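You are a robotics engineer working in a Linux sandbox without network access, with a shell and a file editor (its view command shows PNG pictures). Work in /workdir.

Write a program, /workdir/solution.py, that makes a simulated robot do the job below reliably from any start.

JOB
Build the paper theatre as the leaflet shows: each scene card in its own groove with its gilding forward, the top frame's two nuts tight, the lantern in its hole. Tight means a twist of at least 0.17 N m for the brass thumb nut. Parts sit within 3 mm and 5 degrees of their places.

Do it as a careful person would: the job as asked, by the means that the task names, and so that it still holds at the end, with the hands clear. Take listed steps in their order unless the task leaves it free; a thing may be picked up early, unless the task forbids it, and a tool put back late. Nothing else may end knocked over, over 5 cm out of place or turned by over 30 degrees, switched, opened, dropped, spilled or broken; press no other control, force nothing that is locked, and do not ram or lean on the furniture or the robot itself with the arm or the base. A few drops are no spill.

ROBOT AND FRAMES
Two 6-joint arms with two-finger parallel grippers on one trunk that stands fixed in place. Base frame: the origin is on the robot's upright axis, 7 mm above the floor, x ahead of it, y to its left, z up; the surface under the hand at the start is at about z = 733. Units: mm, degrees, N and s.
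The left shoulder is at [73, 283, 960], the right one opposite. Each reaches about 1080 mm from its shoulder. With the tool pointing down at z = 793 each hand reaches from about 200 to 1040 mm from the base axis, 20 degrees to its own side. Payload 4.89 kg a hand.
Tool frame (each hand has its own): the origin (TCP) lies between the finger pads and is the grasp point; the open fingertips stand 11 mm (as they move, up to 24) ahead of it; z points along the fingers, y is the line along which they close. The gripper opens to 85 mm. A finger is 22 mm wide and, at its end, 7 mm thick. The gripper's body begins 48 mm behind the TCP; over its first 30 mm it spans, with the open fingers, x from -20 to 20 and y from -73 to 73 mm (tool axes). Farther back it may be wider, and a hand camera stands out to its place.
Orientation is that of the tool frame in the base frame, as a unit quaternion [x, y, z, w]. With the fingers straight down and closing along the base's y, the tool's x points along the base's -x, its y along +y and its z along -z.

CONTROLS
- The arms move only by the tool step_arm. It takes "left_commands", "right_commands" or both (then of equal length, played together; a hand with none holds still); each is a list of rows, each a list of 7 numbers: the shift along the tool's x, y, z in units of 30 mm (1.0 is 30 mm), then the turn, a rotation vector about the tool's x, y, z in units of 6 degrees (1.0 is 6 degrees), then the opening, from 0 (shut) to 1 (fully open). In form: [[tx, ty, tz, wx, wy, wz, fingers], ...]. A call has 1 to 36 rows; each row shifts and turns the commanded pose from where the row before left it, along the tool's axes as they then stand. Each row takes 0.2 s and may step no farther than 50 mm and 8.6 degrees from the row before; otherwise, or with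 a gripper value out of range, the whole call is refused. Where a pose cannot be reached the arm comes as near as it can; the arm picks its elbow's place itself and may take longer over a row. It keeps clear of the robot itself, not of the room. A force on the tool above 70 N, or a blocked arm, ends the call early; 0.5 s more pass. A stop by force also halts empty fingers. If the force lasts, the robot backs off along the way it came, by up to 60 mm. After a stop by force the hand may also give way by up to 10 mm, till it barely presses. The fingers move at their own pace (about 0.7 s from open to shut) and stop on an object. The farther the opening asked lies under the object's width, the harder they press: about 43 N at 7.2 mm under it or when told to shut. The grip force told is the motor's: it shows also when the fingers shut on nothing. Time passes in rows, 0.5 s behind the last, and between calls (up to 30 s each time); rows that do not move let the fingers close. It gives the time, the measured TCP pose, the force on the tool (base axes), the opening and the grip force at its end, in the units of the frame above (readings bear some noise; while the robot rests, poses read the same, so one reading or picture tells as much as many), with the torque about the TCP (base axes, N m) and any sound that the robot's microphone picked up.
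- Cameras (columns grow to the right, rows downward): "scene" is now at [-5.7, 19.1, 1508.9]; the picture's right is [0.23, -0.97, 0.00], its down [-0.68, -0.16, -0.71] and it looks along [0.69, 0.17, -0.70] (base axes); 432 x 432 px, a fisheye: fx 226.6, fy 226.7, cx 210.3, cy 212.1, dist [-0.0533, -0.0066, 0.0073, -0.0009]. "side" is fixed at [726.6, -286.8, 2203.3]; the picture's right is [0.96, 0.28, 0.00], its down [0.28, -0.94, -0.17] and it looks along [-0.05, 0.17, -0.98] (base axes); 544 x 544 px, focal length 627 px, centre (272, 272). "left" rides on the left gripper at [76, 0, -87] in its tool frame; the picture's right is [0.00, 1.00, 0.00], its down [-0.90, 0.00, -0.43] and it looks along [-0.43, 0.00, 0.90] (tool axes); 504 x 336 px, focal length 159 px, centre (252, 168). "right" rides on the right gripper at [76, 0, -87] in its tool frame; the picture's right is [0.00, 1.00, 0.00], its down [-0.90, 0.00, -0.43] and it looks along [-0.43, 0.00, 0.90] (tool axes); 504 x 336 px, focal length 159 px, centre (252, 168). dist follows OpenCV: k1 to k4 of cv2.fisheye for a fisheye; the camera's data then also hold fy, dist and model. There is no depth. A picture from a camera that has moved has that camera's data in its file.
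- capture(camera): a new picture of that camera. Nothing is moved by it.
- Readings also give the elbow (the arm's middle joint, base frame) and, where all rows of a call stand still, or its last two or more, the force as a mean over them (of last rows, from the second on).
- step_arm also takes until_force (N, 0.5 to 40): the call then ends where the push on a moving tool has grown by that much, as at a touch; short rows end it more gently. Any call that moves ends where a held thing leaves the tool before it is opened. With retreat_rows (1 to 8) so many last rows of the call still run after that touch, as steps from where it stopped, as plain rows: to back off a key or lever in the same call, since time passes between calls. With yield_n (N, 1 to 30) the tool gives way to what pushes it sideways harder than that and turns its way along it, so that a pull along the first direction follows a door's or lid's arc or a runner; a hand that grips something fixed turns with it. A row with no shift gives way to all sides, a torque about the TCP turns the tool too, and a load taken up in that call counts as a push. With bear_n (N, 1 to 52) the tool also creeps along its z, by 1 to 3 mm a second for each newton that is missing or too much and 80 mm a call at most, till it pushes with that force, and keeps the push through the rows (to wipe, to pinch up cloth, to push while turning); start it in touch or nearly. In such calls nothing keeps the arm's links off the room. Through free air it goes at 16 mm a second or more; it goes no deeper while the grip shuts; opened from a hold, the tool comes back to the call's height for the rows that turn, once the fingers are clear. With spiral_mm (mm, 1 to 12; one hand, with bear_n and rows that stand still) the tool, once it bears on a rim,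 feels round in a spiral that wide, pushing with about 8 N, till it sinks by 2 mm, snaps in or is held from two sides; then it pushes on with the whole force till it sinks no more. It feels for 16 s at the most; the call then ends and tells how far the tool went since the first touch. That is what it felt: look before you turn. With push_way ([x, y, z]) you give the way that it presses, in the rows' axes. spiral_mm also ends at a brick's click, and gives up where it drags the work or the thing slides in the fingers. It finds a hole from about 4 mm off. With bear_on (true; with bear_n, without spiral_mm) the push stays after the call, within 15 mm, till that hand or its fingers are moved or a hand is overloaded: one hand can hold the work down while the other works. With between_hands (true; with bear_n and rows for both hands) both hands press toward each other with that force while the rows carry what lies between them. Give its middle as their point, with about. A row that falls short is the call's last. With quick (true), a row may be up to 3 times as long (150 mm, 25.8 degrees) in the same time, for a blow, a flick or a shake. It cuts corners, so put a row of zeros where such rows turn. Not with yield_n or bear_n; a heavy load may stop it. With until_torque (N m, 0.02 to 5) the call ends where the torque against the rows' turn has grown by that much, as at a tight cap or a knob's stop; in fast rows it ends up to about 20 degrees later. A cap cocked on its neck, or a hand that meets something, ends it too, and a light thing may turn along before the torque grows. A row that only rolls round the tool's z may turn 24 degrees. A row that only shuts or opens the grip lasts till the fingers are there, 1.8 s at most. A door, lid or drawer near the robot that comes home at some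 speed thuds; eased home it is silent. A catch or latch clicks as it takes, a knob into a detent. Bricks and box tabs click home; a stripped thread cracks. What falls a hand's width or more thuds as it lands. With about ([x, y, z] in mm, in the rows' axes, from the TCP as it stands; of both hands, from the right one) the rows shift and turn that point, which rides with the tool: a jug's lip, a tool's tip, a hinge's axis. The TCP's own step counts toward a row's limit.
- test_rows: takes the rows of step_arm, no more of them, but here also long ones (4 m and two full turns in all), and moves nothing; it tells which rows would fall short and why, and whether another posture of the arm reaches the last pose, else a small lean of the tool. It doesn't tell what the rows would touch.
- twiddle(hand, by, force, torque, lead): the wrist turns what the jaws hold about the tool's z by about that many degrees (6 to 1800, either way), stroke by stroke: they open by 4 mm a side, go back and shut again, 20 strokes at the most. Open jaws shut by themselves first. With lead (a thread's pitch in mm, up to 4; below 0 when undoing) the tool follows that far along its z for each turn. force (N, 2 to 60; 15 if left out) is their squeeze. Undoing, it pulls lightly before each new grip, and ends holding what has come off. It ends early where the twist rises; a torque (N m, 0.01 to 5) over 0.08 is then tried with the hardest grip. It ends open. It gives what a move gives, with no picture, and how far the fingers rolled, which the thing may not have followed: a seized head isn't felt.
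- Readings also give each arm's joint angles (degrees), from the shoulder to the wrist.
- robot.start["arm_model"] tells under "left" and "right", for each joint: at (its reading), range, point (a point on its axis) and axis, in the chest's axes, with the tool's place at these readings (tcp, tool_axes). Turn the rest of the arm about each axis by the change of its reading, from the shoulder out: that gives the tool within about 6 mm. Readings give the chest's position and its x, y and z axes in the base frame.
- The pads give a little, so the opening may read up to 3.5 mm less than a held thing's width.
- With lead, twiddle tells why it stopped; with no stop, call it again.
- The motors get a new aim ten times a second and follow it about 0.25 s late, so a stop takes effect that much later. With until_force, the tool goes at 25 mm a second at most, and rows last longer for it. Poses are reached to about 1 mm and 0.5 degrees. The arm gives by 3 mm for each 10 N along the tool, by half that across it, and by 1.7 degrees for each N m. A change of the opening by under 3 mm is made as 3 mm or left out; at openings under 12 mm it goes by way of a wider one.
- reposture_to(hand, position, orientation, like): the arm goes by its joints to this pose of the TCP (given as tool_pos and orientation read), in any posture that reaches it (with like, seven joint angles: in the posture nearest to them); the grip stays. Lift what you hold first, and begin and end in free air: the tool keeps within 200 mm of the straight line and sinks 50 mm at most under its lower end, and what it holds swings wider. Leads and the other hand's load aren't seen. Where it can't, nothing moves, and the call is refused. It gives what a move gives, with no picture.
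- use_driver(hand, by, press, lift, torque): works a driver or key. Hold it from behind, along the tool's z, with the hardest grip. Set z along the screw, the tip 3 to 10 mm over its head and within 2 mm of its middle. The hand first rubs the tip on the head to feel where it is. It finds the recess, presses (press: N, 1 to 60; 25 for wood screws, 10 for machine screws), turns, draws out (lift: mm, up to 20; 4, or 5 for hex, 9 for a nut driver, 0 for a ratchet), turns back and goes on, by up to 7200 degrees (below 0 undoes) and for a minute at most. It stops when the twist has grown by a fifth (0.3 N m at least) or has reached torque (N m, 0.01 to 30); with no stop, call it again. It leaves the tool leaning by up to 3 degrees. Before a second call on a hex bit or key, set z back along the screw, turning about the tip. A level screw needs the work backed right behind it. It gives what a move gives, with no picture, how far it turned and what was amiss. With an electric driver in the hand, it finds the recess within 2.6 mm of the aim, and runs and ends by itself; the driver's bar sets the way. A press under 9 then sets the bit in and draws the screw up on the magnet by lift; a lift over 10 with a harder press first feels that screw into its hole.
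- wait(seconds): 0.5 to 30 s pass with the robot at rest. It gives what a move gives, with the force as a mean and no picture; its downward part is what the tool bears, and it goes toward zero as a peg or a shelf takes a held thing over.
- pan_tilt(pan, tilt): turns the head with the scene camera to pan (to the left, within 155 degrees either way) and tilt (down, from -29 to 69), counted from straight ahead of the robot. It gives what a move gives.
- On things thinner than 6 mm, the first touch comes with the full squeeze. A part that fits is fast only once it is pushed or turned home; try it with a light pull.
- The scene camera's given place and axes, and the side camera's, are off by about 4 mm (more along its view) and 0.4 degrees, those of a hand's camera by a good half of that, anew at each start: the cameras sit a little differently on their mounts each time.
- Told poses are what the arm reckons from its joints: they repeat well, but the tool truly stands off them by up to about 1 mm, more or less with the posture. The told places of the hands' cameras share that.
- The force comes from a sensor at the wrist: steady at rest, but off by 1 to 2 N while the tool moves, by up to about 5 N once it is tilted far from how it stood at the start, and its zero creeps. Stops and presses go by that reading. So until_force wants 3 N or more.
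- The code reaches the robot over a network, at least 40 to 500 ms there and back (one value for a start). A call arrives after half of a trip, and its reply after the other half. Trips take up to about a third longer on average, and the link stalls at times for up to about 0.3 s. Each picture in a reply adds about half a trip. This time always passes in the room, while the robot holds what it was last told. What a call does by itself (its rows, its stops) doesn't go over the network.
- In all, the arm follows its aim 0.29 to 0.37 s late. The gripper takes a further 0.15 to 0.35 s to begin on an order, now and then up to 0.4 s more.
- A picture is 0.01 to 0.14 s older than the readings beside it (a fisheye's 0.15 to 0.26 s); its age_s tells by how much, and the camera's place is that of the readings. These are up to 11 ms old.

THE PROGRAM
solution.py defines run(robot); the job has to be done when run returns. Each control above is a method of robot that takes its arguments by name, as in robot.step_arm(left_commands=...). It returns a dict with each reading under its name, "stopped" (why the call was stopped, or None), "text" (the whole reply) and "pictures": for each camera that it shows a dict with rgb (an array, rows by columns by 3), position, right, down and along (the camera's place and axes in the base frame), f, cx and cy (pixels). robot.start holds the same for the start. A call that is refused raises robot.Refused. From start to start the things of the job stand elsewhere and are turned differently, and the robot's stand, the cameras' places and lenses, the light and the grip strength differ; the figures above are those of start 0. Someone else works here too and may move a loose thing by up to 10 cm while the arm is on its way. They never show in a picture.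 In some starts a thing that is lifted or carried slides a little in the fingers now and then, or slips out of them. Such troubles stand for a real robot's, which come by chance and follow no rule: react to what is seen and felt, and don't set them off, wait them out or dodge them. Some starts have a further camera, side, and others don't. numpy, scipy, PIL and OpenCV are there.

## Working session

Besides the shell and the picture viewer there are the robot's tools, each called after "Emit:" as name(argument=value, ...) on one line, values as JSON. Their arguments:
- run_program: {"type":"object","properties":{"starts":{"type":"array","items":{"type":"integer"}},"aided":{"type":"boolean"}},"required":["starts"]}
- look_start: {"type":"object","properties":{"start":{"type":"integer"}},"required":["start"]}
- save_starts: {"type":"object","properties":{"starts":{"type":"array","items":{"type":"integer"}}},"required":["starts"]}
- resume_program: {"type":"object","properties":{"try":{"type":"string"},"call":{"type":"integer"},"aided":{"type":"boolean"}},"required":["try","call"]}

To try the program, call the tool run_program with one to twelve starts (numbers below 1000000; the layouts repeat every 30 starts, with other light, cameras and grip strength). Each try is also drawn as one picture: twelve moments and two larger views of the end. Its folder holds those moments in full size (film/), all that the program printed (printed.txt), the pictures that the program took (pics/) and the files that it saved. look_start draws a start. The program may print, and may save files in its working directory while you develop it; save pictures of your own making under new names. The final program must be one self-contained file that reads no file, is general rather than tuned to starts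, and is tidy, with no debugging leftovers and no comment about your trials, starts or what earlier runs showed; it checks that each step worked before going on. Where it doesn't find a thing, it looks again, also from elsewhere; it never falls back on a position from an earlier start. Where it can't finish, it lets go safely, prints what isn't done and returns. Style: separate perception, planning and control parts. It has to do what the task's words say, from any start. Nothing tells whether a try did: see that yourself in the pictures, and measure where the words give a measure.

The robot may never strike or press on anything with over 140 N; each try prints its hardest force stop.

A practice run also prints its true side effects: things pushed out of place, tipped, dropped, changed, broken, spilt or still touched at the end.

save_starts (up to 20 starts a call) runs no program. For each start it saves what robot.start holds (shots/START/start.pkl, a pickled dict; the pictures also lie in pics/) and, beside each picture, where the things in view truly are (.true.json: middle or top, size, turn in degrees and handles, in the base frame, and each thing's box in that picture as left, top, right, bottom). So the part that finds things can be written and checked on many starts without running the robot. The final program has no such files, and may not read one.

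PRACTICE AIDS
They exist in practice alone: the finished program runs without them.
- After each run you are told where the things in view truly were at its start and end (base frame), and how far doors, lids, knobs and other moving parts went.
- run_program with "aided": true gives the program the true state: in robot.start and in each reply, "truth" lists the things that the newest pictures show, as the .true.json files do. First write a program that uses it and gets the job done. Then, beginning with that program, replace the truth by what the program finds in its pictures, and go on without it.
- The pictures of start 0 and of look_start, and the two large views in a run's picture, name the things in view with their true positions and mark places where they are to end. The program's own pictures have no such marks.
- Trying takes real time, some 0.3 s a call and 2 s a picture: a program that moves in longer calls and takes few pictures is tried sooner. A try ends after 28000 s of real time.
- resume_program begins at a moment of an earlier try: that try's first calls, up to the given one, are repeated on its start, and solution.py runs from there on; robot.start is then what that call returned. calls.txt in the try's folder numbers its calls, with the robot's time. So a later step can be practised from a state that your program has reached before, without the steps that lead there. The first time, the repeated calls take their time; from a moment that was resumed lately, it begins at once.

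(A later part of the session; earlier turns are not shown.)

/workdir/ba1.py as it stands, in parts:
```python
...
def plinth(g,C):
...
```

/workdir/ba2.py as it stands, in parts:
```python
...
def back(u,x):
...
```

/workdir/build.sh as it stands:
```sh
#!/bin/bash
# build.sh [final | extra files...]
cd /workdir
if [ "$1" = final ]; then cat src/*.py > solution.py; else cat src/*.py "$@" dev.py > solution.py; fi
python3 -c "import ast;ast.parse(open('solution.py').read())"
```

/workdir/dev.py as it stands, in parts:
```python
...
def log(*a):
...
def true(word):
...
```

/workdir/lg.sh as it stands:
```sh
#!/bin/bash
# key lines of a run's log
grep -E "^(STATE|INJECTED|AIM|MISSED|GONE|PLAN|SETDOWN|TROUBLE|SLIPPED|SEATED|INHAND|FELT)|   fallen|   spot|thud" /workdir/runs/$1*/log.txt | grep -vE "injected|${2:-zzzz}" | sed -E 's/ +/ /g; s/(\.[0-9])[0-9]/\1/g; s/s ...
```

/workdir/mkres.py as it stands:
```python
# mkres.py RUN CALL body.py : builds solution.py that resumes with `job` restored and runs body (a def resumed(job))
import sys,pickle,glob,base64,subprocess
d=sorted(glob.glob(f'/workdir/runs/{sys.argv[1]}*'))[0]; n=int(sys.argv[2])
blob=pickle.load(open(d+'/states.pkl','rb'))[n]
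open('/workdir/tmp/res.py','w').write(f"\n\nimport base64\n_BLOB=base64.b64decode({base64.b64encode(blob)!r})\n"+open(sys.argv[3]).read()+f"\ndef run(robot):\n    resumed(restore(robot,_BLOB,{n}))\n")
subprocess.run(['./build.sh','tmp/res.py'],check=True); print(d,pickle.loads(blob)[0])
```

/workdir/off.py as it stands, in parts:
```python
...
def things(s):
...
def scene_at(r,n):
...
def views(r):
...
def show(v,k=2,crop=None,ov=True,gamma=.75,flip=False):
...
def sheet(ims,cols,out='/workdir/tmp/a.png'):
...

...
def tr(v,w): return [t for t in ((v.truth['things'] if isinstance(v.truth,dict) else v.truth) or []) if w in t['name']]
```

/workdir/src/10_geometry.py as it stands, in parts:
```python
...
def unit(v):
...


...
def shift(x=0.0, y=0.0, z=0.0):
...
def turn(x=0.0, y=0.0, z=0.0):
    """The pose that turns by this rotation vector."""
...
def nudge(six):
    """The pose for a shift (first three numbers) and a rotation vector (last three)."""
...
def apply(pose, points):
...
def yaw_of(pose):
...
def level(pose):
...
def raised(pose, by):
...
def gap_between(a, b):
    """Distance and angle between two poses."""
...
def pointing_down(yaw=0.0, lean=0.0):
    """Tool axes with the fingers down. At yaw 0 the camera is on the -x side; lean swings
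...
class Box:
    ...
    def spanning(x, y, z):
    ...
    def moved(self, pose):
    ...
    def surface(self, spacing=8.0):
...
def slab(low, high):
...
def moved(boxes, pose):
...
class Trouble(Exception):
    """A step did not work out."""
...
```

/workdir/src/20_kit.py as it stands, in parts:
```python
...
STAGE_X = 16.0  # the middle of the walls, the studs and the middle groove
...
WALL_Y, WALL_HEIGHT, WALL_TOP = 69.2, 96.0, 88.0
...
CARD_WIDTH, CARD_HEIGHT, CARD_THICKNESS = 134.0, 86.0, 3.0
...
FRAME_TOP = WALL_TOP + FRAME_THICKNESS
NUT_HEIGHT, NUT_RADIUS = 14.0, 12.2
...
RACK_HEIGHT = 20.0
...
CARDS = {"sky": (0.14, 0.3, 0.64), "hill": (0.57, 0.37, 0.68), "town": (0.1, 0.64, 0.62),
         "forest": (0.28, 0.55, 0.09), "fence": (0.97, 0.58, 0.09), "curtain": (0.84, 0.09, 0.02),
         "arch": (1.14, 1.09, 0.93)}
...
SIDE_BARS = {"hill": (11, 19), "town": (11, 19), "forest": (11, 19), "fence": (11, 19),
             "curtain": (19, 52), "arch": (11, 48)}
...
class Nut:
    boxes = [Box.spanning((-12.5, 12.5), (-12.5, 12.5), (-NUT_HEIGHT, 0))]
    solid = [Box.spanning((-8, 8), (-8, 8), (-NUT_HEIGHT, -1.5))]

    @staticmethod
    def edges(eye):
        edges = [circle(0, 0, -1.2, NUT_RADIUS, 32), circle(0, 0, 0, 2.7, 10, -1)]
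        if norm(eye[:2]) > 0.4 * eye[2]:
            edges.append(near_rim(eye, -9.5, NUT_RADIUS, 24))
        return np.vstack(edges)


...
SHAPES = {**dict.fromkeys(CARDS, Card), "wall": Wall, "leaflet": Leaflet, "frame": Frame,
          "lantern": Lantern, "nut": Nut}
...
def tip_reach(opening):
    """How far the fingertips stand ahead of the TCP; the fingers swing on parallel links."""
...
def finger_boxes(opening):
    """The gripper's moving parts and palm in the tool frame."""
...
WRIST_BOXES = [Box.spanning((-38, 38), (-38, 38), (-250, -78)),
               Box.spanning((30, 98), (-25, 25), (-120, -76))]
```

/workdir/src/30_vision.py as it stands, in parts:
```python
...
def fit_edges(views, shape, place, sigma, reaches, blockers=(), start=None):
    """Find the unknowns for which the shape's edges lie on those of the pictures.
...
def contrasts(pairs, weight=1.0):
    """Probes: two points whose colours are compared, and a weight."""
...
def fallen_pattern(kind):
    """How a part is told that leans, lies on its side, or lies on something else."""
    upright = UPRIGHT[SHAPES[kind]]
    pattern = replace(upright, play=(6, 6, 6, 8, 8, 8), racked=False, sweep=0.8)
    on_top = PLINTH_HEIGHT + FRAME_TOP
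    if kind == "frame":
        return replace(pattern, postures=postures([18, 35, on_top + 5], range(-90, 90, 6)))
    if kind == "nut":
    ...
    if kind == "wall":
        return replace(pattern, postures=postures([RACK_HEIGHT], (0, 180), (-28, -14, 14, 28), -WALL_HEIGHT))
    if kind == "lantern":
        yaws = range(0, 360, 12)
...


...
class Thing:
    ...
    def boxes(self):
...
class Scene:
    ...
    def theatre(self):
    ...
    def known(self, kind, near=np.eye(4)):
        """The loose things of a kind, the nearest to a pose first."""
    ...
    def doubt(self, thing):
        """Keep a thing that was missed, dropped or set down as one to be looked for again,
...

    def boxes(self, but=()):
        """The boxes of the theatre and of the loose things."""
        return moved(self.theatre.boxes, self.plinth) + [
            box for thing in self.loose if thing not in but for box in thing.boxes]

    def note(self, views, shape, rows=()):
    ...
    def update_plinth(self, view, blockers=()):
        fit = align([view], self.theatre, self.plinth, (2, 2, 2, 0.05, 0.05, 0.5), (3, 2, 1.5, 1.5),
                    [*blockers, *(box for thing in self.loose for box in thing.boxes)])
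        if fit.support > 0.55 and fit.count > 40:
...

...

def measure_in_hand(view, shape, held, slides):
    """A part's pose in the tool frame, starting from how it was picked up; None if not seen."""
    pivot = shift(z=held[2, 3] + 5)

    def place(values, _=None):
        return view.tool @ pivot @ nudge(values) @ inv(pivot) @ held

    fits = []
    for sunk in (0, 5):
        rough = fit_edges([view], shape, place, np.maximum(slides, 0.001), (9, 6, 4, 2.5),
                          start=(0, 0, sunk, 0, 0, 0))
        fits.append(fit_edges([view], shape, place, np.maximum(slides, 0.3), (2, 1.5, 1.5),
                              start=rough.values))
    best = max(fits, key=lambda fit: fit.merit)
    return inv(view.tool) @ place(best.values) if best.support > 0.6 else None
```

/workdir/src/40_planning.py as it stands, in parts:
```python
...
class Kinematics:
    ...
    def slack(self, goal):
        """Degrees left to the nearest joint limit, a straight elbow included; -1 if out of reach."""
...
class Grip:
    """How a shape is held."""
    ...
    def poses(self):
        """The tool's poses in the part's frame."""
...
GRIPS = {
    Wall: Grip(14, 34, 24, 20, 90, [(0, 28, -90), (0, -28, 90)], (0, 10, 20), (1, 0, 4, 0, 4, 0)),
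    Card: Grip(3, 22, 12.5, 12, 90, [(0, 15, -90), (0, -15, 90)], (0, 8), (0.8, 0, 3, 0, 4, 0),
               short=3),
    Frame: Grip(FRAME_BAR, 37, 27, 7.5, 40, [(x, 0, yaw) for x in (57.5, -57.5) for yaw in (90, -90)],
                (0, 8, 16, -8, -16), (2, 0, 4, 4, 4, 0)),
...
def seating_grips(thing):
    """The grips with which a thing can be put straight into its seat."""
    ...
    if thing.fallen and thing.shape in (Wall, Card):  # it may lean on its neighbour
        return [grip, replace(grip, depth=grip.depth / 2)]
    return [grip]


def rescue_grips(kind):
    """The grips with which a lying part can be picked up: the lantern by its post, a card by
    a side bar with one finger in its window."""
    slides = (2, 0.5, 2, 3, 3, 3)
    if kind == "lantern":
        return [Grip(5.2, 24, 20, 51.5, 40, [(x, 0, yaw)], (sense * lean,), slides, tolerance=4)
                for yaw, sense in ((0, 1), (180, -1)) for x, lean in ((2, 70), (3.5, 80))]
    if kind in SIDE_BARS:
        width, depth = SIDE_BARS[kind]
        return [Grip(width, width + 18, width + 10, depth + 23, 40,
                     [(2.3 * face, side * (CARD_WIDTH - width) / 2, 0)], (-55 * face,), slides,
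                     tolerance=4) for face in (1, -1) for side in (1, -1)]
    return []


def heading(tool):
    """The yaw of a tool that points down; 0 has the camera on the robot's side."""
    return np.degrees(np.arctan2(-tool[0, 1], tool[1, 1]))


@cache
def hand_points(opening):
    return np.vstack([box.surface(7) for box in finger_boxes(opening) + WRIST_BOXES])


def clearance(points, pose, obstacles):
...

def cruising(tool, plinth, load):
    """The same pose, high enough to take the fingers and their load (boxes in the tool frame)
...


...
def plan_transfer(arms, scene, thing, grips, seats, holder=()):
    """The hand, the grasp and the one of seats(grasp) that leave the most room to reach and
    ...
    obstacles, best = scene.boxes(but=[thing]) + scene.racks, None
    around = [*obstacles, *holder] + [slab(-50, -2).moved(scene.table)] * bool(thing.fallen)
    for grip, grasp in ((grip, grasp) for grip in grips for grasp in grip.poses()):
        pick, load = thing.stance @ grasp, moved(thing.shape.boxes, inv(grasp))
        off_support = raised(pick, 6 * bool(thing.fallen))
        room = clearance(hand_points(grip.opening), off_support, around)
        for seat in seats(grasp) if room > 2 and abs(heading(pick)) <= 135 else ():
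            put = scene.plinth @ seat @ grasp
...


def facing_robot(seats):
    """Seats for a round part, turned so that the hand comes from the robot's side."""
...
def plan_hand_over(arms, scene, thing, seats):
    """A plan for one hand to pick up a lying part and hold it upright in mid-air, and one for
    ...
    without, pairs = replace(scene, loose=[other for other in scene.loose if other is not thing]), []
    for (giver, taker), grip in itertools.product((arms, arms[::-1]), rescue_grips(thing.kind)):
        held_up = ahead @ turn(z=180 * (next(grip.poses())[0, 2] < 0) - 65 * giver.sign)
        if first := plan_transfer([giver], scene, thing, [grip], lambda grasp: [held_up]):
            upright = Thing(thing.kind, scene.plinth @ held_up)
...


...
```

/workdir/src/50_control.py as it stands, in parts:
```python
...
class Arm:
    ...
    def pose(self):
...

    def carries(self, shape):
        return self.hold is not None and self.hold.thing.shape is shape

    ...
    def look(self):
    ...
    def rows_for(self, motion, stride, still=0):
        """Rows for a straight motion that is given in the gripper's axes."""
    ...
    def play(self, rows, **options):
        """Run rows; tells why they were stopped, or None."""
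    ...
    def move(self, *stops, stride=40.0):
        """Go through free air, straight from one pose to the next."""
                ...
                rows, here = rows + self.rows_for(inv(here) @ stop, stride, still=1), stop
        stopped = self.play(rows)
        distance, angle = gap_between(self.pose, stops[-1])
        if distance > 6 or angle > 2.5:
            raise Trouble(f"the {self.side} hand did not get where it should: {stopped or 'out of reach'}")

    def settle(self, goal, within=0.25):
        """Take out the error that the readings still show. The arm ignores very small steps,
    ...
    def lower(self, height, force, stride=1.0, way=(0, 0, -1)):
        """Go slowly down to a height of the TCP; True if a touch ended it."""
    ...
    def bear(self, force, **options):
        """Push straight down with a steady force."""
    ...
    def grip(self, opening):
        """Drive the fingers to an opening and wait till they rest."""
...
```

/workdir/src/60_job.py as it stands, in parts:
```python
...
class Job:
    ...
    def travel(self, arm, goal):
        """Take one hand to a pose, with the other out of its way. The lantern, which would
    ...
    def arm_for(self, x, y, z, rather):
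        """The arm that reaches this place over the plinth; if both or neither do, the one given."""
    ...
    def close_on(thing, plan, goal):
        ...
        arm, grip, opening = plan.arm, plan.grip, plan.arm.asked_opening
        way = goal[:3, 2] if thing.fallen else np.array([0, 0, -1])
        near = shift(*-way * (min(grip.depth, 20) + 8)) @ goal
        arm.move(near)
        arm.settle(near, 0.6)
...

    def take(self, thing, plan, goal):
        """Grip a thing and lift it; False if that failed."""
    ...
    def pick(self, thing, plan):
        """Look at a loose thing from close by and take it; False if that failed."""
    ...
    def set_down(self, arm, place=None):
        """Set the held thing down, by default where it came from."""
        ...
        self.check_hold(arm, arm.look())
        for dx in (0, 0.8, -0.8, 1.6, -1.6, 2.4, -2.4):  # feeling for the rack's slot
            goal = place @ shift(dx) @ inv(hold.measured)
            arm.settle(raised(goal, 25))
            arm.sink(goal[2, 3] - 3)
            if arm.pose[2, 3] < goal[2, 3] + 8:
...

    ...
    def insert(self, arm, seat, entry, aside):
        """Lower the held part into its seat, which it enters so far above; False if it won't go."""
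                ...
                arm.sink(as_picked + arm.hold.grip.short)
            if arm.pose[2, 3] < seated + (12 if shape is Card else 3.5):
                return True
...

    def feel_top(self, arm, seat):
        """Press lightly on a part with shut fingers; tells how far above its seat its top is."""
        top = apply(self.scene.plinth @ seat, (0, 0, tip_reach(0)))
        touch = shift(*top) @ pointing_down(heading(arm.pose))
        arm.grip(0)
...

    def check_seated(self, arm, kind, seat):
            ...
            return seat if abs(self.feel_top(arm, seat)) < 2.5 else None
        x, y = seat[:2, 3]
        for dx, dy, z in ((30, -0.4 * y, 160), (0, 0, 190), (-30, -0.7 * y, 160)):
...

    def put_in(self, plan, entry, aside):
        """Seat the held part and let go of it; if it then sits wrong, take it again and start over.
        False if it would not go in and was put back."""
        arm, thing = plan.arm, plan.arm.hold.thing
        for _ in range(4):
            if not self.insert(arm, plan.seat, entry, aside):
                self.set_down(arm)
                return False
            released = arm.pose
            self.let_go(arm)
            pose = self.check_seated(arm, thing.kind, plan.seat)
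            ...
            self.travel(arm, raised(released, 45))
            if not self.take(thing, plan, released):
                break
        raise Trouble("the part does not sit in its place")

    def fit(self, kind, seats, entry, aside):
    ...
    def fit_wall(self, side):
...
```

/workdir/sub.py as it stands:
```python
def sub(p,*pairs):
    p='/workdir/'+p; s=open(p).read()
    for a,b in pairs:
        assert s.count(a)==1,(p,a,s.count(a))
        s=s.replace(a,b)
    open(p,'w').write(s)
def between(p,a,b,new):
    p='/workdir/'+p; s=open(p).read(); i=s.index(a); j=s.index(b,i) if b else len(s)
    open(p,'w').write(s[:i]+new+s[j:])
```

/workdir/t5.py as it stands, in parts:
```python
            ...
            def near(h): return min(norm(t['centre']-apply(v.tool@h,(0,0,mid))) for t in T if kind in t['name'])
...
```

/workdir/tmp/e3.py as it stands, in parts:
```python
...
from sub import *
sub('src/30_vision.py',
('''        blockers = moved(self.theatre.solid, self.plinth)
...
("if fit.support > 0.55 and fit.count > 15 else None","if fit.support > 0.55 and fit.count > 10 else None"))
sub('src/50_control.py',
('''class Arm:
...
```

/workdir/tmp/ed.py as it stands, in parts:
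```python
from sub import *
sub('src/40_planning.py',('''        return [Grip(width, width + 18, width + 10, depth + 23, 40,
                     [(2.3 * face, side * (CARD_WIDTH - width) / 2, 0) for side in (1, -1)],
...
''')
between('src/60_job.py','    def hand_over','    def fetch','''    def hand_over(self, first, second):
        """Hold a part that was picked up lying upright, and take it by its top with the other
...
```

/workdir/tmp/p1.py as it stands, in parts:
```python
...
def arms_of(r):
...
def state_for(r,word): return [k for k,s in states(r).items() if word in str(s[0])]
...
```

View /workdir/tmp/a.png

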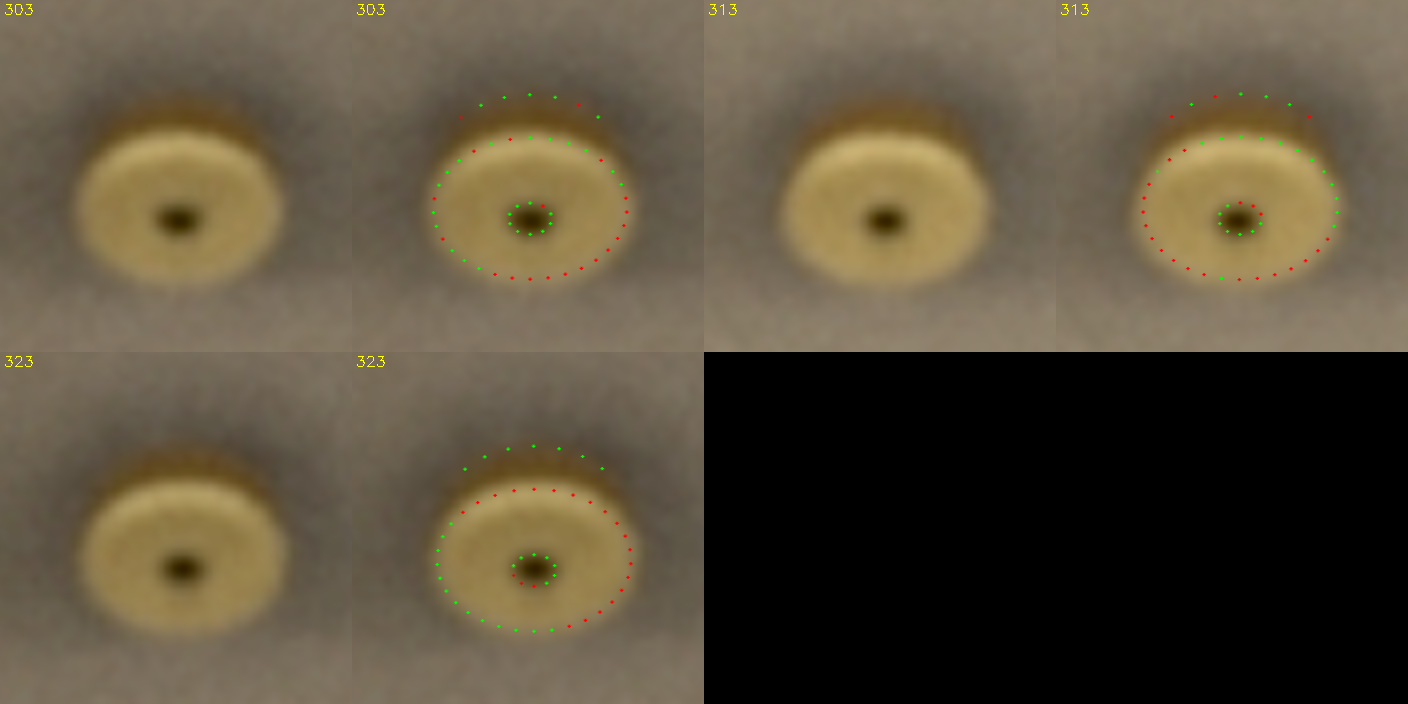

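```bash
cd /workdir && cp -r src tmp/src_033 && cat > tmp/e.py <<'E'
from sub import *
sub('src/20_kit.py',('''    solid = [Box.spanning((-8, 8), (-8, 8), (-NUT_HEIGHT, -1.5))]
''','''    solid = [Box.spanning((-8, 8), (-8, 8), (-NUT_HEIGHT, -1.5))]
    leeway = 1.0
'''))
between('src/30_vision.py','def measure_in_hand',None,'''def measure_in_hand(view, shape, held, slides):
    """A part's pose in the tool frame, starting from how it was picked up; None if not seen."""
    pivot = shift(z=held[2, 3] + 5)

    def fit_from(aside, sunk):
        def place(values, _=None):
            return view.tool @ shift(aside, 0, sunk) @ pivot @ nudge(values) @ inv(pivot) @ held

        rough = fit_edges([view], shape, place, np.maximum(slides, 0.001), (9, 6, 4, 2.5))
        fit = fit_edges([view], shape, place, np.maximum(slides, 0.3), (2, 1.5, 1.5), start=rough.values)
        return replace(fit, pose=inv(view.tool) @ place(fit.values))

    best = max((fit_from(0, sunk) for sunk in (0, 4)), key=lambda fit: fit.merit)
    if best.support < 0.8:
        slid = [fit_from(aside, sunk) for aside in (0, 6, -6, 12, -12) for sunk in (-7, 0, 7, 14, 21)]
        best = max([best, *(fit for fit in slid if fit.support > best.support + 0.15)],
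                   key=lambda fit: fit.merit)
    return best.pose if best.support > 0.6 else None


''')
sub('src/40_planning.py',
('Wall: Grip(14, 34, 24, 20, 90,','Wall: Grip(14, 34, 24, 30, 90,'),
('''        return [grip, replace(grip, depth=grip.depth / 2)]''','''        return [replace(grip, depth=depth) for depth in (grip.depth, 12, 6)]'''),
('''@cache
def hand_points(opening):
    return np.vstack([box.surface(7) for box in finger_boxes(opening) + WRIST_BOXES])
''','''@cache
def hand_points(*openings):
    return np.vstack([box.surface(7) for box in sum(map(finger_boxes, openings), WRIST_BOXES)])
'''),
('clearance(hand_points(grip.opening), off_support, around)','clearance(hand_points(grip.opening, grip.width), off_support, around)'),
('''    for (giver, taker), grip in itertools.product((arms, arms[::-1]), rescue_grips(thing.kind)):
        held_up = ahead @ turn(z=180 * (next(grip.poses())[0, 2] < 0) - 65 * giver.sign)
''','''    for (giver, taker), grip in itertools.product((arms, arms[::-1]), rescue_grips(thing.kind)):
        held_up = ahead @ turn(z=-65 * giver.sign - yaw_of(next(grip.poses()) @ turn(y=-90)))
'''))
between('src/40_planning.py','def rescue_grips','def heading','''def rescue_grips(kind):
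    """The grips with which a fallen part can be picked up: the lantern by its post, a wall or
    card by the faces at one end, and a card by a side bar with one finger in its window."""
    shape, slides, grips = SHAPES[kind], (2, 0.5, 2, 3, 3, 3), []
    if shape is Lantern:
        grips += [Grip(5.2, 24, 20, 51.5, 40, [(x, 0, yaw)], (sense * lean,), slides, tolerance=4)
                  for yaw, sense in ((0, 1), (180, -1)) for x, lean in ((2, 70), (3.5, 80))]
    if shape in (Wall, Card):
        width, length, height = 2 * shape.boxes[0].half
        grips += [Grip(width, width + 12, width + 10, height - 22, 40,
                       [(0, side * (length / 2 - 16), 90 * side)], (lean,), slides)
                  for side in (1, -1) for lean in (-60, -72)]
    if kind in SIDE_BARS:
        width, depth = SIDE_BARS[kind]
        grips += [Grip(width, width + 18, width + 10, depth + 23, 40,
                       [(2.3 * face, side * (CARD_WIDTH - width) / 2, 0)], (-55 * face,), slides,
                       tolerance=4) for face in (1, -1) for side in (1, -1)]
    return grips


''')
sub('src/50_control.py',('''        stopped = self.play(rows)
        distance, angle = gap_between(self.pose, stops[-1])
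        if distance > 6 or angle > 2.5:
            raise''','''        stopped = self.play(rows)
        if not stopped and not self.near(stops[-1]):  # a push had held it off its aim at the start
            stopped = self.play(self.rows_for(inv(self.pose) @ stops[-1], 5), until_force=8)
        if not self.near(stops[-1]):
            raise'''),
('''    def carries(self, shape):''','''    def near(self, pose):
        distance, angle = gap_between(self.pose, pose)
        return distance < 6 and angle < 2.5

    def carries(self, shape):'''))
between('src/60_job.py','    def feel_top','        x, y = seat[:2, 3]','''    def feel_top(self, arm, place, wiggle=False):
        """Press lightly with shut fingers at a place of the plinth's frame, and tell how far above
        it they meet something. With wiggle, they work down what has caught on the way."""
        top = apply(self.scene.plinth @ place, (0, 0, tip_reach(0)))
        touch = shift(*top) @ pointing_down(yaw_of(self.scene.plinth) if wiggle else heading(arm.pose))
        arm.grip(0)
        if arm.opening > 1.5:
            raise Trouble("the part sticks up out of its place")
        if wiggle:
            self.travel(arm, raised(touch, 30))
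        else:
            arm.move(raised(touch, 16), stride=15)
        for _ in range(4):
            arm.lower(top[2] - 3.5, 3)
            height = arm.pose[2, 3] - top[2]
            if height < 1.5:
                break
            if wiggle:
                arm.bear(8, spiral_mm=4)
                arm.move(raised(arm.pose, 6), raised(touch, height + 6), stride=15)
        arm.move(raised(touch, 30), stride=15)
        return height

    def check_seated(self, arm, kind, seat):
        """The pose in which a part stands in the theatre; None if it is not in its seat."""
        if SHAPES[kind] is Card:
            return seat if abs(self.feel_top(arm, seat)) < 2.5 else None
        if SHAPES[kind] is Frame:  # its holes may catch on the studs
            for y in (WALL_Y, -WALL_Y, WALL_Y):
                arm = self.arm_for(STAGE_X, y, FRAME_TOP + 55, rather=arm)
                if abs(self.feel_top(arm, shift(STAGE_X, y, FRAME_TOP), wiggle=True)) > 2.5:
                    return None
''')
sub('src/60_job.py',('(12 if shape is Card else 3.5)','(12 if shape in (Card, Frame) else 3.5)'),
('''        near = shift(*-way * (min(grip.depth, 20) + 8)) @ goal''','''        near = shift(*-way * (min(grip.depth, 30) + 8)) @ goal'''))
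E
./py tmp/e.py; grep -n "45" src/60_job.py
```

```text
125:                for dx, dy, z in ((-20, 0, 190), (20, 45, 160), (75, -45, 150))]
158:        self.travel(arm, raised(thing.stance @ plan.grasp, 45))
188:        self.travel(arm, raised(place @ inv(hold.measured), 45))
206:        taker.move(*route(self.scene, taker.pose, raised(upright.pose @ second.grasp, 45), []))
220:                self.travel(plan.arm, raised(scene.plinth @ plan.seat @ plan.grasp, 45))
329:            self.travel(arm, raised(released, 45))
```

```bash
cd /workdir && cat > tmp/e.py <<'E'
from sub import *
sub('src/60_job.py',
('pointing_down(yaw_of(self.scene.plinth) if wiggle else heading(arm.pose))','pointing_down(heading(arm.pose))'),
('''        if wiggle:
            self.travel(arm, raised(touch, 30))
        else:
            arm.move(raised(touch, 16), stride=15)
''','''        self.travel(arm, raised(touch, 26))
'''),
('for y in (WALL_Y, -WALL_Y, WALL_Y):','for y in (66, -66, 66):'),
('''        way = goal[:3, 2] if thing.fallen else np.array([0, 0, -1])
        near = shift(*-way * (min(grip.depth, 30) + 8)) @ goal
''','''        near = stand_off(thing, goal, min(grip.depth, 30) + 8)
        way = unit((goal - near)[:3, 3])
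'''),
('self.travel(arm, raised(thing.stance @ plan.grasp, 45))','self.travel(arm, stand_off(thing, thing.stance @ plan.grasp))'),
('raised(upright.pose @ second.grasp, 45), []))','stand_off(upright, upright.pose @ second.grasp), []))'),
('self.travel(arm, raised(released, 45))','self.travel(arm, stand_off(thing, released))'),
('''        arm, thing = plan.arm, plan.arm.hold.thing
        for _ in range(4):
            if not self.insert(arm, plan.seat, entry, aside):
                self.set_down(arm)
                return False
            released = arm.pose
''','''        arm, thing = plan.arm, plan.arm.hold.thing
        for _ in range(4):
            if not self.insert(arm, plan.seat, entry, aside):
                self.set_down(arm)
                return False
            released, thing.fallen = arm.pose, ()
'''),
('''            if not self.take(thing, plan, released):
                break
''','''            if not self.take(thing, plan, released):
                thing.pose = self.scene.plinth @ plan.seat
                return False
'''),
('False if it would not go in and was put back."""','False if it was put back or has fallen."""'),
('''        for dx in (0, 0.8, -0.8, 1.6, -1.6, 2.4, -2.4):  # feeling for the rack's slot
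            goal = place @ shift(dx) @ inv(hold.measured)
            arm.settle(raised(goal, 25))
''','''        for dx in (0, 0.8, -0.8, 1.6, -1.6, 2.4, -2.4):  # feeling for the rack's slot
            goal = place @ shift(dx) @ inv(hold.measured)
            arm.settle(raised(goal, arm.pose[2, 3] + 5 - goal[2, 3]))
'''))
sub('src/40_planning.py',('''def cruising(''','''def stand_off(thing, tool, distance=45):
    """Where the hand comes from to grip a thing: from above, or along the fingers if it has fallen."""
    return tool @ shift(z=-distance) if thing.fallen else raised(tool, distance)


def cruising('''),
('''        off_support = raised(pick, 6 * bool(thing.fallen))
        room = clearance(hand_points(grip.opening, grip.width), off_support, around)
''','''        passed = [raised(pick, 6), stand_off(thing, pick)] if thing.fallen else [pick]
        room = min(clearance(hand_points(grip.opening, grip.width), pose, around) for pose in passed)
'''))
E
./py tmp/e.py; ./py tmp/f1.py 033_start43:59,61,63:wall 033_start43:66,68,70:wall 020_start10:90,92:wall; cat > tmp/x.py <<'E'
from off import *
V=views('033_start43'); W=views('020_start10')
sheet([show(V[n],1.3,ov=False) for n in (59,61,63)]+[show(W[n],1.3,ov=False) for n in (90,)],2)
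print(tr(W[90],'wall'))
E
./py tmp/x.py
```

```text
033_start43 wall 2.5s 0.82@16.8 0.82@15.7 0.82@12.9 0.79@24.1 0.76@22.2 0.74@2.5 0.73@45.8 0.47@48.2 0.36@82.4 (array([-15.58,   0.57,  -6.29]), 12, 31)
033_start43 wall 2.3s 0.80@19.0 0.79@60.9 0.78@9.7 0.78@2.6 0.78@2.3 0.77@35.1 0.71@70.7 0.71@5.5 0.70@49.9 (array([-17.8 ,   0.99,  -6.46]), 18, 31)
     merit 304 sup 0.81 [-0.89  0.52 -1.48] 31 31
     merit 220 sup 0.72 [ 1.45  0.4  -0.06] 34 31
020_start10 wall 1.5s 0.86@39.5 0.86@56.1 0.85@51.2 0.81@83.4 0.79@135.5 0.74@167.9 (array([-26.19, -29.42,  -2.52]), 13, 31)
[{'name': 'grooved wall', 'centre': [707.0, 307.0, 787.0], 'size': [14.0, 124.0, 96.0], 'yaw': -179.0, 'tilt': 31, 'foot_top_z': [743.0, 832.0]}, {'name': 'grooved wall', 'centre': [711.0, 108.0, 788.0], 'size': [14.0, 124.0, 96.0], 'yaw': -89.0, 'tilt': 0, 'foot_top_z': [740.0, 836.0]}]
```

View /workdir/tmp/a.png

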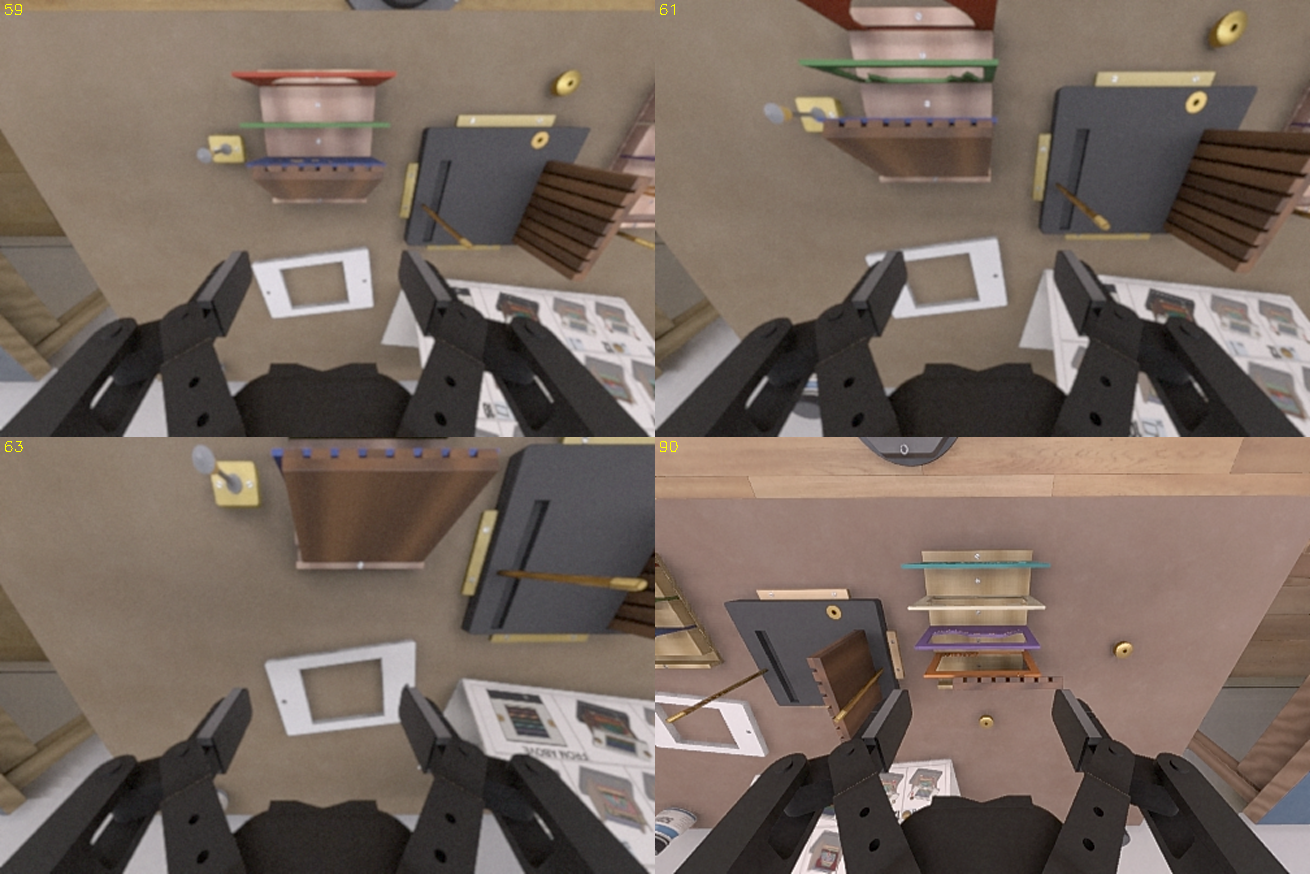

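```bash
cd /workdir && cat > tmp/e.py <<'E'
from sub import *
sub('src/30_vision.py',
('''        return replace(pattern, postures=postures([RACK_HEIGHT], (0, 180), (-28, -14, 14, 28), -WALL_HEIGHT))
''','''        ends = contrasts([(7, s * 59, z, 7, s * 65, z) for s in (1, -1) for z in range(-10, -91, -20)], 1.5)
        return replace(pattern, probes=np.vstack([upright.probes, ends]), score=0.45, play=(4, 9, 3, 2, 4, 3),
                       postures=postures([RACK_HEIGHT - 3], (-5, 0, 5), (-40, -31, -20, -8), -WALL_HEIGHT))
'''))
E
./py tmp/e.py; ./py tmp/f1.py 033_start43:59,61,63:wall 033_start43:66,68,70:wall 033_start43:83,85,87:wall  020_start10:90,92:wall; grep "spot Wall" runs/033_start43/log.txt
```

```text
033_start43 wall 3.1s 0.85@2.4 0.85@2.4 0.85@2.5 0.84@1.6 0.84@3.0 0.84@2.9 0.84@2.9 0.83@2.5 0.69@11.9 (array([-2.01,  0.38, -1.16]), 30, 31)
     merit 399 sup 0.87 [-0.73  0.21 -2.07] 31 31
     merit 399 sup 0.87 [-0.73  0.21 -2.08] 31 31
033_start43 wall 3.4s 0.68@3.1 0.68@42.4 0.67@71.8 0.66@11.2 0.66@46.4 0.64@31.0 0.63@15.8 0.60@16.1 0.59@30.1 (array([-0.09,  2.23, -2.12]), 32, 31)
     merit 306 sup 0.81 [-0.88  0.53 -1.51] 31 31
033_start43 wall 3.3s 0.68@1.2 0.68@1.9 0.68@4.1 0.68@13.5 0.67@40.6 0.65@43.7 0.62@70.2 0.61@46.7 0.56@39.3 (array([-0.5 ,  0.74,  0.76]), 32, 32)
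     merit 268 sup 0.77 [-0.55  0.1  -2.14] 31 32
     merit 264 sup 0.77 [-0.55  0.11 -2.14] 31 32
020_start10 wall 2.1s 0.82@48.3 0.82@48.4 0.81@40.7 0.76@56.8 0.72@28.4 0.71@16.4 (array([-35.91, -32.28,   1.68]), 9, 31)
   spot Wall [6, 8, 10, 12] [ 594.9  -292.27] 474;
   spot Wall [17, 19, 21, 23] [640.26 177.75] 526;
   spot Wall [59, 61, 63]
   spot Wall [66, 68, 70]
   spot Wall [83, 85, 87]
   spot Wall [100, 102, 104]
   spot Wall [112, 114, 116]
   spot Wall [130, 132, 134]
   spot Wall [152, 154, 156]
   spot Wall [159, 161, 163]
   spot Wall [166, 168, 170]
   spot Wall [173, 175, 177]
   spot Wall [180, 182, 184]
   spot Wall [187, 189, 191]
   spot Wall [195, 197, 199]
   spot Wall [202, 204, 206]
   spot Wall [209, 211, 213]
   spot Wall [216, 218, 220]
```

```bash
cd /workdir && cat > exp/lib.py <<'E'
def grab(job, thing, home):
    scene = job.scene; seat = inv(scene.plinth) @ home
    plan = plan_transfer(job.arms, scene, thing, [GRIPS[thing.shape]], facing_robot([seat]) if thing.shape in (Nut, Lantern) else lambda g: [seat])
    assert job.pick(thing, plan); return plan
def unbuild(job, home):
    scene = job.scene; part = scene.built.pop(); thing = Thing(part.kind, scene.plinth @ part.pose, 500, CARDS.get(part.kind)); scene.loose.append(thing)
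    if thing.shape is Card: thing.pose = raised(thing.pose, 3)
    return thing, grab(job, thing, home)
def drop(job, thing, plan, where):
    arm = plan.arm
    job.travel(arm, where @ inv(arm.hold.measured)); w = arm.hold.grip.width; arm.hold = None
    arm.grip(w + 12); arm.move(raised(arm.pose, 30)); thing.pose = level(where); job.scene.doubt(thing); arm.look(); log('INJECTED', thing.kind, true(thing.kind))
def lose(job, kind, near=np.eye(4)):
    job.scene.doubt(job.scene.known(kind, near)[0])
E
cat exp/lib.py - > exp/x.py <<'E'
def resumed(job):
    job.arms[0].asked_opening = 0
    home = level(job.scene.known('wall')[0].pose)
    lose(job, 'wall'); job.fit_wall(-1); print(_N[0], true('wall'))
    for off in (shift(-4, -20, 60) @ turn(y=-6), shift(-8, 15, 70) @ turn(y=-3, z=4), shift(3, 0, 120)):
        drop(job, *unbuild(job, home), home @ off); job.fit_wall(-1); print(_N[0], true('wall'))
E
python3 mkres.py 033_start43 47 exp/x.py
```

```text
/workdir/runs/033_start43 ('fit_wall', -1)
```

Emit:
resume_program(try="033_start43", call=56, aided=true)

```text
start 43: the program ran to its end; ended at 488 s after 142 calls; force stops 0; side effects: none; picture: runs/035_start43/film.png
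truly, at the start (base frame, mm): grooved wall middle [640.0, 177.0, 799.0], turned 179.0 degrees; grooved wall middle [595.0, -292.0, 799.0], turned 179.0 degrees; sky scene card middle [546.0, -292.0, 794.0], turned -91.0 degrees; hill scene card middle [552.0, 178.0, 794.0], turned -91.0 degrees; town scene card middle [472.0, 179.0, 794.0], turned -91.0 degrees; forest scene card middle [507.0, -291.0, 794.0], turned -91.0 degrees; fence scene card middle [591.0, 178.0, 794.0], turned -91.0 degrees; curtain scene card middle [468.0, -291.0, 794.0], turned -91.0 degrees; arch scene card middle [511.0, 179.0, 794.0], turned -91.0 degrees; top frame middle [775.0, -304.0, 750.0], turned -82.0 degrees; toy street lantern middle [536.0, -412.0, 784.0], turned -91.0 degrees; brass thumb nut middle [701.0, 413.0, 753.0], turned 76.0 degrees; brass thumb nut middle [468.0, -2.0, 753.0], turned 171.0 degrees; theatre plinth middle [600.0, -57.0, 810.0], turned -91.0 degrees; leaflet middle [880.0, 54.0, 878.0], turned -98.0 degrees; fibre paste jar lid middle [1015.0, 458.0, 808.0], turned -87.0 degrees
truly, at the end (base frame, mm): grooved wall middle [616.0, 12.0, 804.0], turned -91.0 degrees; grooved wall middle [573.0, -290.0, 803.0], turned 179.0 degrees; sky scene card middle [545.0, -292.0, 794.0], turned -91.0 degrees; hill scene card middle [552.0, 178.0, 794.0], turned -91.0 degrees; town scene card middle [472.0, 179.0, 794.0], turned -91.0 degrees; forest scene card middle [507.0, -291.0, 794.0], turned -91.0 degrees; fence scene card middle [591.0, 178.0, 794.0], turned -91.0 degrees; curtain scene card middle [468.0, -291.0, 794.0], turned -91.0 degrees; arch scene card middle [511.0, 179.0, 794.0], turned -91.0 degrees; top frame middle [775.0, -304.0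, 750.0], turned -82.0 degrees; toy street lantern middle [536.0, -412.0, 784.0], turned -91.0 degrees; brass thumb nut middle [701.0, 413.0, 753.0], turned 76.0 degrees; brass thumb nut middle [468.0, -2.0, 753.0], turned 171.0 degrees; theatre plinth middle [600.0, -57.0, 810.0], turned -91.0 degrees
FAILED Trouble('the part could not be put in')
```

```bash
cd /workdir && ./lg.sh 035 'NONE'
```

```text
STATE 47 ('fit_wall', -1)
 spot Wall [50, 52, 54]
 fallen Wall [50, 52, 54] [ 572.2 -289.8 800.8] tilt 31 425; [ 572.2 -289.8 800.8] tilt 31 423; [ 572.2 -289.8 800.8] tilt 31 423;
PLAN wall-FALLEN [ -50.2 -233.0 79.4 0.2 -30.9 -0.1] left grasp [ -0. -28. 18.6] pick 89.2 put -0.0 lean 0.0 -1.7
AIM wall fallen [ 0.0 0.7 -0.8] 31 31 grooved wall
MISSED wall
 spot Wall [67, 69, 71]
 fallen Wall [67, 69, 71] [ 571.9 -290. 801.5] tilt 31 344; [ 571.9 -290. 801.5] tilt 31 340; [ 574.5 -289.7 802.8] tilt 34 281;
PLAN wall-FALLEN [ -50.6 -232.9 80.1 -0.1 -31.0 -0.0] left grasp [ -0. -28. 18.6] pick 89.3 put -0.0 lean 0.0 -1.6
AIM wall fallen [-0.3 0.1 0.0] 31 32 grooved wall
MISSED wall
 spot Wall [86, 88, 90]
 fallen Wall [86, 88, 90] [ 572.2 -289.8 800.9] tilt 31 330; [ 572.2 -289.8 800.9] tilt 31 330; [ 572.2 -289.8 801.0] tilt 31 326;
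PLAN wall-FALLEN [ -50.4 -233.0 79.4 0.0 -31.1 -0.0] left grasp [ -0. -28. 18.6] pick 89.3 put -0.0 lean 0.0 -1.7
AIM wall fallen [ 0.0 0.2 -0.5] 31 31 grooved wall
MISSED wall
 spot Wall [104, 106, 108]
 fallen Wall [104, 106, 108] [ 572.2 -289.8 801.4] tilt 31 350; [ 574.7 -289.4 802.4] tilt 34 289;
PLAN wall-FALLEN [ -50.3 -232.9 80.0 0.0 -31.0 -0.1] left grasp [ -0. -28. 18.6] pick 89.2 put -0.0 lean 0.0 -1.6
AIM wall fallen [-0.2 0.5 -0.5 ] 31 32 grooved wall
MISSED wall
 spot Wall [121, 123, 125]
 fallen Wall [121, 123, 125] [ 572.3 -289.7 801.3 ] tilt 31 316; [ 572.3 -289.7 801.3] tilt 31 314; [ 572.3 -289.6 801.2] tilt 31 312;
PLAN wall-FALLEN [ -50.3 -232.9 79.8 0.2 -31.1 -0.0] left grasp [ -0. -28. 18.6] pick 89.3 put -0.0 lean 0.0 -1.7
AIM wall fallen [ 0.1 0.3 -0.3] 31 31 grooved wall
MISSED wall
 spot Wall [138, 140, 142]
 fallen Wall [138, 140, 142] [ 572.4 -289.7 801.2] tilt 31 348; [ 572.4 -289.7 801.2] tilt 31 346; [ 572.4 -289.7 801.2] tilt 31 344;
PLAN wall-FALLEN [ -50.2 -232.9 79.7 0.1 -31.1 -0.0] left grasp [ -0. -28. 18.6] pick 89.3 put -0.0 lean 0.0 -1.7
AIM wall fallen [-0.0 0.4 -0.4] 31 32 grooved wall
MISSED wall
 spot Wall [158, 160, 162]
 fallen Wall [158, 160, 162] [ 572.8 -290.0 801.5] tilt 32 384; [ 572.8 -290.0 801.5] tilt 32 384;
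PLAN wall-FALLEN [ -50.3 -233.1 79.7 0.0 -31.7 -0.0] left grasp [ -0. -28. 18.6] pick 89.4 put -0.0 lean 0.0 -1.8
AIM wall fallen [ 0.0 0.6 -0.2] 32 32 grooved wall
MISSED wall
 spot Wall [176, 178, 180]
 fallen Wall [176, 178, 180] [ 572.9 -289.7 801.3] tilt 32 368; [ 574.8 -289.4 802.2] tilt 34 327; [ 562.4 -290.1 796.9] tilt 18 155;
PLAN wall-FALLEN [ -50.0 -233.0 79.6 0.1 -31.6 0.0] left grasp [ -0. -28. 18.6] pick 89.4 put -0.0 lean 0.0 -1.8
AIM wall fallen [ 0.3 0.3 -0.6] 31 32 grooved wall
MISSED wall
TROUBLE ('the part could not be put in',) ['resumed:1849', 'g:1925', 'fit_wall:1743', 'fit:1739']
TROUBLE Trouble('the part could not be put in') ['run:1999', 'run:1854', 'resumed:1849', 'g:1925', 'fit_wall:1743', 'fit:1739']
```

```bash
cd /workdir && cat > tmp/e.py <<'E'
from sub import *
sub('src/40_planning.py',
('''    around = [*obstacles, *holder] + [slab(-50, -2).moved(scene.table)] * bool(thing.fallen)
''','''    around = [*obstacles, *holder]
    if thing.fallen:  # the fingers may touch what it lies on
        supports = [*moved(scene.theatre.boxes, scene.plinth), *scene.racks, slab(-50, -2).moved(scene.table)]
        around = moved(supports, shift(z=-6)) + scene.loose_boxes(but=[thing])
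'''),
('''[raised(pick, 6), stand_off(thing, pick)] if''','''[pick, stand_off(thing, pick)] if'''))
sub('src/30_vision.py',
('''    def boxes(self, but=()):
        """The boxes of the theatre and of the loose things."""
        return moved(self.theatre.boxes, self.plinth) + [
            box for thing in self.loose if thing not in but for box in thing.boxes]
''','''    def loose_boxes(self, but=()):
        return [box for thing in self.loose if thing not in but for box in thing.boxes]

    def boxes(self, but=()):
        return moved(self.theatre.boxes, self.plinth) + self.loose_boxes(but)
'''),
('*(box for thing in self.loose for box in thing.boxes)])','*self.loose_boxes()])'))
E
./py tmp/e.py; cat > tmp/p2.py <<'E'
exec(open('tmp/p1.py').read().split('for d in')[0])
for d in sorted(glob.glob('runs/033_*')):
    r=os.path.basename(d); arms=arms_of(r); out=[]; t0=time.time()
    for side,k in zip((1,-1),state_for(r,'wall')):
        for pitch,dy in((-31,0),(-31,20),(-31,-20),(-22,0)):
            sc=scene_at(r,k); seat=shift(STAGE_X, side * WALL_Y, WALL_TOP) @ turn(z=90 * side); c=sc.known('wall',sc.plinth@seat)[0]
            c.pose=level(c.pose)@shift(-47.5 if pitch==-31 else -46,dy,-3.5 if pitch==-31 else 8)@turn(y=pitch); c.fallen=(1,)
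            p=plan_transfer(arms,sc,c,seating_grips(c),lambda g:[seat])
            if p: out.append(f'{pitch}:d{p.grip.depth:.0f}'); continue
            p=plan_hand_over(arms,sc,c,lambda g:[seat]); out.append(f'{pitch}:'+('NO' if not p else f'{p[0].arm.side[0]}{np.sign(p[0].grasp[1,3]):+.0f}{p[0].grip.leans[0]}'))
        out.append('|')
    print(r,sc.plinth[:2,3].round(),*out,f'{time.time()-t0:.0f}s')
E
./py tmp/p2.py
```

```text
033_start33 [657. -37.] -31:NO -31:NO -31:NO -22:d6 | -31:NO -31:NO -31:NO -22:d6 | 4s
033_start34 [643. -34.] -31:NO -31:l+1-72 -31:NO -22:d6 | -31:NO -31:NO -31:NO -22:d6 | 4s
033_start35 [709.  27.] -31:NO -31:NO -31:NO -22:d6 | -31:NO -31:NO -31:NO -22:d6 | 4s
033_start36 [590. -63.] -31:NO -31:l+1-72 -31:NO -22:d6 | -31:NO -31:NO -31:NO -22:d6 | 4s
033_start37 [ 589. -186.] -31:NO -31:l+1-72 -31:NO -22:d6 | -31:NO -31:NO -31:NO -22:d6 | 4sTraceback (most recent call last):
  File "/workdir/tmp/p2.py", line 6, in <module>
    sc=scene_at(r,k); seat=shift(STAGE_X, side * WALL_Y, WALL_TOP) @ turn(z=90 * side); c=sc.known('wall',sc.plinth@seat)[0]
                                                                                          ~~~~~~~~~~~~~~~~~~~~~~~~~~~~~~~^^^
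IndexError: list index out of range
```

```bash
cd /workdir && ./lg.sh 033_start38 'PLAN|AIM|INHAND|FELT' | head -40; cat > tmp/p3.py <<'E'
exec(open('tmp/p1.py').read().split('for d in')[0])
r='033_start43'; arms=arms_of(r)
for side,k in zip((1,-1),state_for(r,'wall')):
    sc=scene_at(r,k); seat=shift(STAGE_X, side * WALL_Y, WALL_TOP) @ turn(z=90 * side); c=sc.known('wall',sc.plinth@seat)[0]
    c.pose=level(c.pose)@shift(-47.5,0,-3.5)@turn(y=-31); c.fallen=(1,)
    for g in rescue_grips('wall'):
        pick=c.pose@next(g.poses()); P=hand_points(g.opening,g.width)
        print(side,g.places,g.leans,'head',round(heading(pick)),[[round(clearance(P,p,o),1) for o in (sc.loose_boxes([c]),moved(sc.theatre.boxes,sc.plinth),sc.racks,[slab(-50,0).moved(sc.table)])] for p in (pick,stand_off(c,pick))],[round(a.kinematics.slack(pick)) for a in arms])
E
./py tmp/p3.py | sed 's/np.float64//g'
```

```text
 spot Plinth [3] [ 651.9 -116.6] 244;
 spot Wall [6, 8, 10, 12] [ 654.7 -351.7] 598;
 spot Card [6, 8, 10, 12] [ 604.5 -352.7] 462; [ 528.8 -354.4] 335; [ 566.7 -353.5] 322; [ 464.6 -355.2] 84; [ 549.2 -353.7] 50; [ 665.4 -351.4] 47; [ 442.7 -355.8] 36;
 spot Leaflet [14] [832.0 -39. ] 95;
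 spot Frame [6, 8, 10, 12] [ 752.3 -422.8] 444; [ 752.3 -422.8] 444; [ 752.3 -422.8] 444;
 spot Lantern [6, 8, 10, 12] [ 599.1 -472.7] 171;
 spot Nut [6, 8, 10, 12]
 spot Wall [17, 19, 21, 23]
 spot Card [17, 19, 21, 23] [ 605.3 -352.9] 33;
 spot Frame [17, 19, 21, 23] [ 752.6 -424.0] 238;
 spot Lantern [17, 19, 21, 23]
 spot Nut [17, 19, 21, 23] [547.6 232.4] 154; [467.8 170.9] 82;
STATE 23 ('fit_wall', 1)
SEATED wall [-0.2 -0.1 -0.5 -0.0 -0.1 -0.1]
STATE 51 ('fit_wall', -1)
 spot Wall [54, 56, 58]
 fallen Wall [54, 56, 58]
 spot Wall [61, 63, 65]
 fallen Wall [61, 63, 65]
 spot Wall [68, 70, 72]
 fallen Wall [68, 70, 72]
 spot Wall [75, 77, 79]
 fallen Wall [75, 77, 79]
 spot Wall [83, 85, 87] [686.8 117.9] 438;
 fallen Wall [83, 85, 87]
SEATED wall [ 0.2 0.0 -0.5 0.1 -0.0 0.2]
STATE 112 ('fit_card', 'sky')
STATE 138 ('fit_card', 'hill')
 spot Card [141, 143, 145] [694.7 32.2] 86; [637.3 111.2] 78; [ 670.1 -271.7] 63; [ 687.4 -280.9] 36;
 fallen Card [141, 143, 145]
 spot Card [148, 150, 152] [555.2 116.3] 235; [598.0 116.1] 237; [517.6 115.5] 183; [ 565.9 -352.8] 181; [ 529.3 -354.6] 116; [635.9 118.5] 249;
 fallen Card [148, 150, 152]
 spot Card [156, 158, 160] [637.2 117.1] 344; [556.8 115.9] 286; [599.2 116.6] 272; [518.9 115.3] 200;
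 fallen Card [156, 158, 160]
STATE 189 ('fit_card', 'town')
STATE 215 ('fit_card', 'forest')
STATE 247 ('fit_card', 'fence')
STATE 273 ('fit_card', 'curtain')
STATE 301 ('fit_card', 'arch')
STATE 327 ('fit_frame',)
1 [(0, (46.0), 90)] (-60,) head 89 [[(-1.5), (177.5), (4.5), (20.7)], [(13.0), (219.1), (31.7), (40.0)]] [-1, 40]
1 [(0, (46.0), 90)] (-72,) head 89 [[(1.0), (179.8), (4.4), (13.7)], [(19.1), (223.9), (28.0), (25.6)]] [-1, 48]
1 [(0, (-46.0), -90)] (-60,) head -91 [[(-1.3), (-1.6), (4.5), (20.7)], [(12.7), (-0.7), (31.5), (40.0)]] [54, 21]
1 [(0, (-46.0), -90)] (-72,) head -91 [[(0.8), (-0.4), (4.4), (13.7)], [(18.8), (-1.7), (27.8), (25.6)]] [47, 20]
-1 [(0, (46.0), 90)] (-60,) head 89 [[(-0.3), (-1.5), (3.1), (19.4)], [(12.9), (-1.1), (30.6), (38.6)]] [18, 50]
-1 [(0, (46.0), 90)] (-72,) head 89 [[(1.6), (-5.9), (3.1), (12.4)], [(19.1), (-5.2), (27.1), (24.3)]] [16, 43]
-1 [(0, (-46.0), -90)] (-60,) head -91 [[(-6.3), (177.3), (3.1), (19.4)], [(-7.3), (218.7), (30.7), (38.6)]] [37, -1]
-1 [(0, (-46.0), -90)] (-72,) head -91 [[(-6.2), (179.6), (3.1), (12.4)], [(-6.5), (223.6), (27.2), (24.3)]] [48, -1]
```

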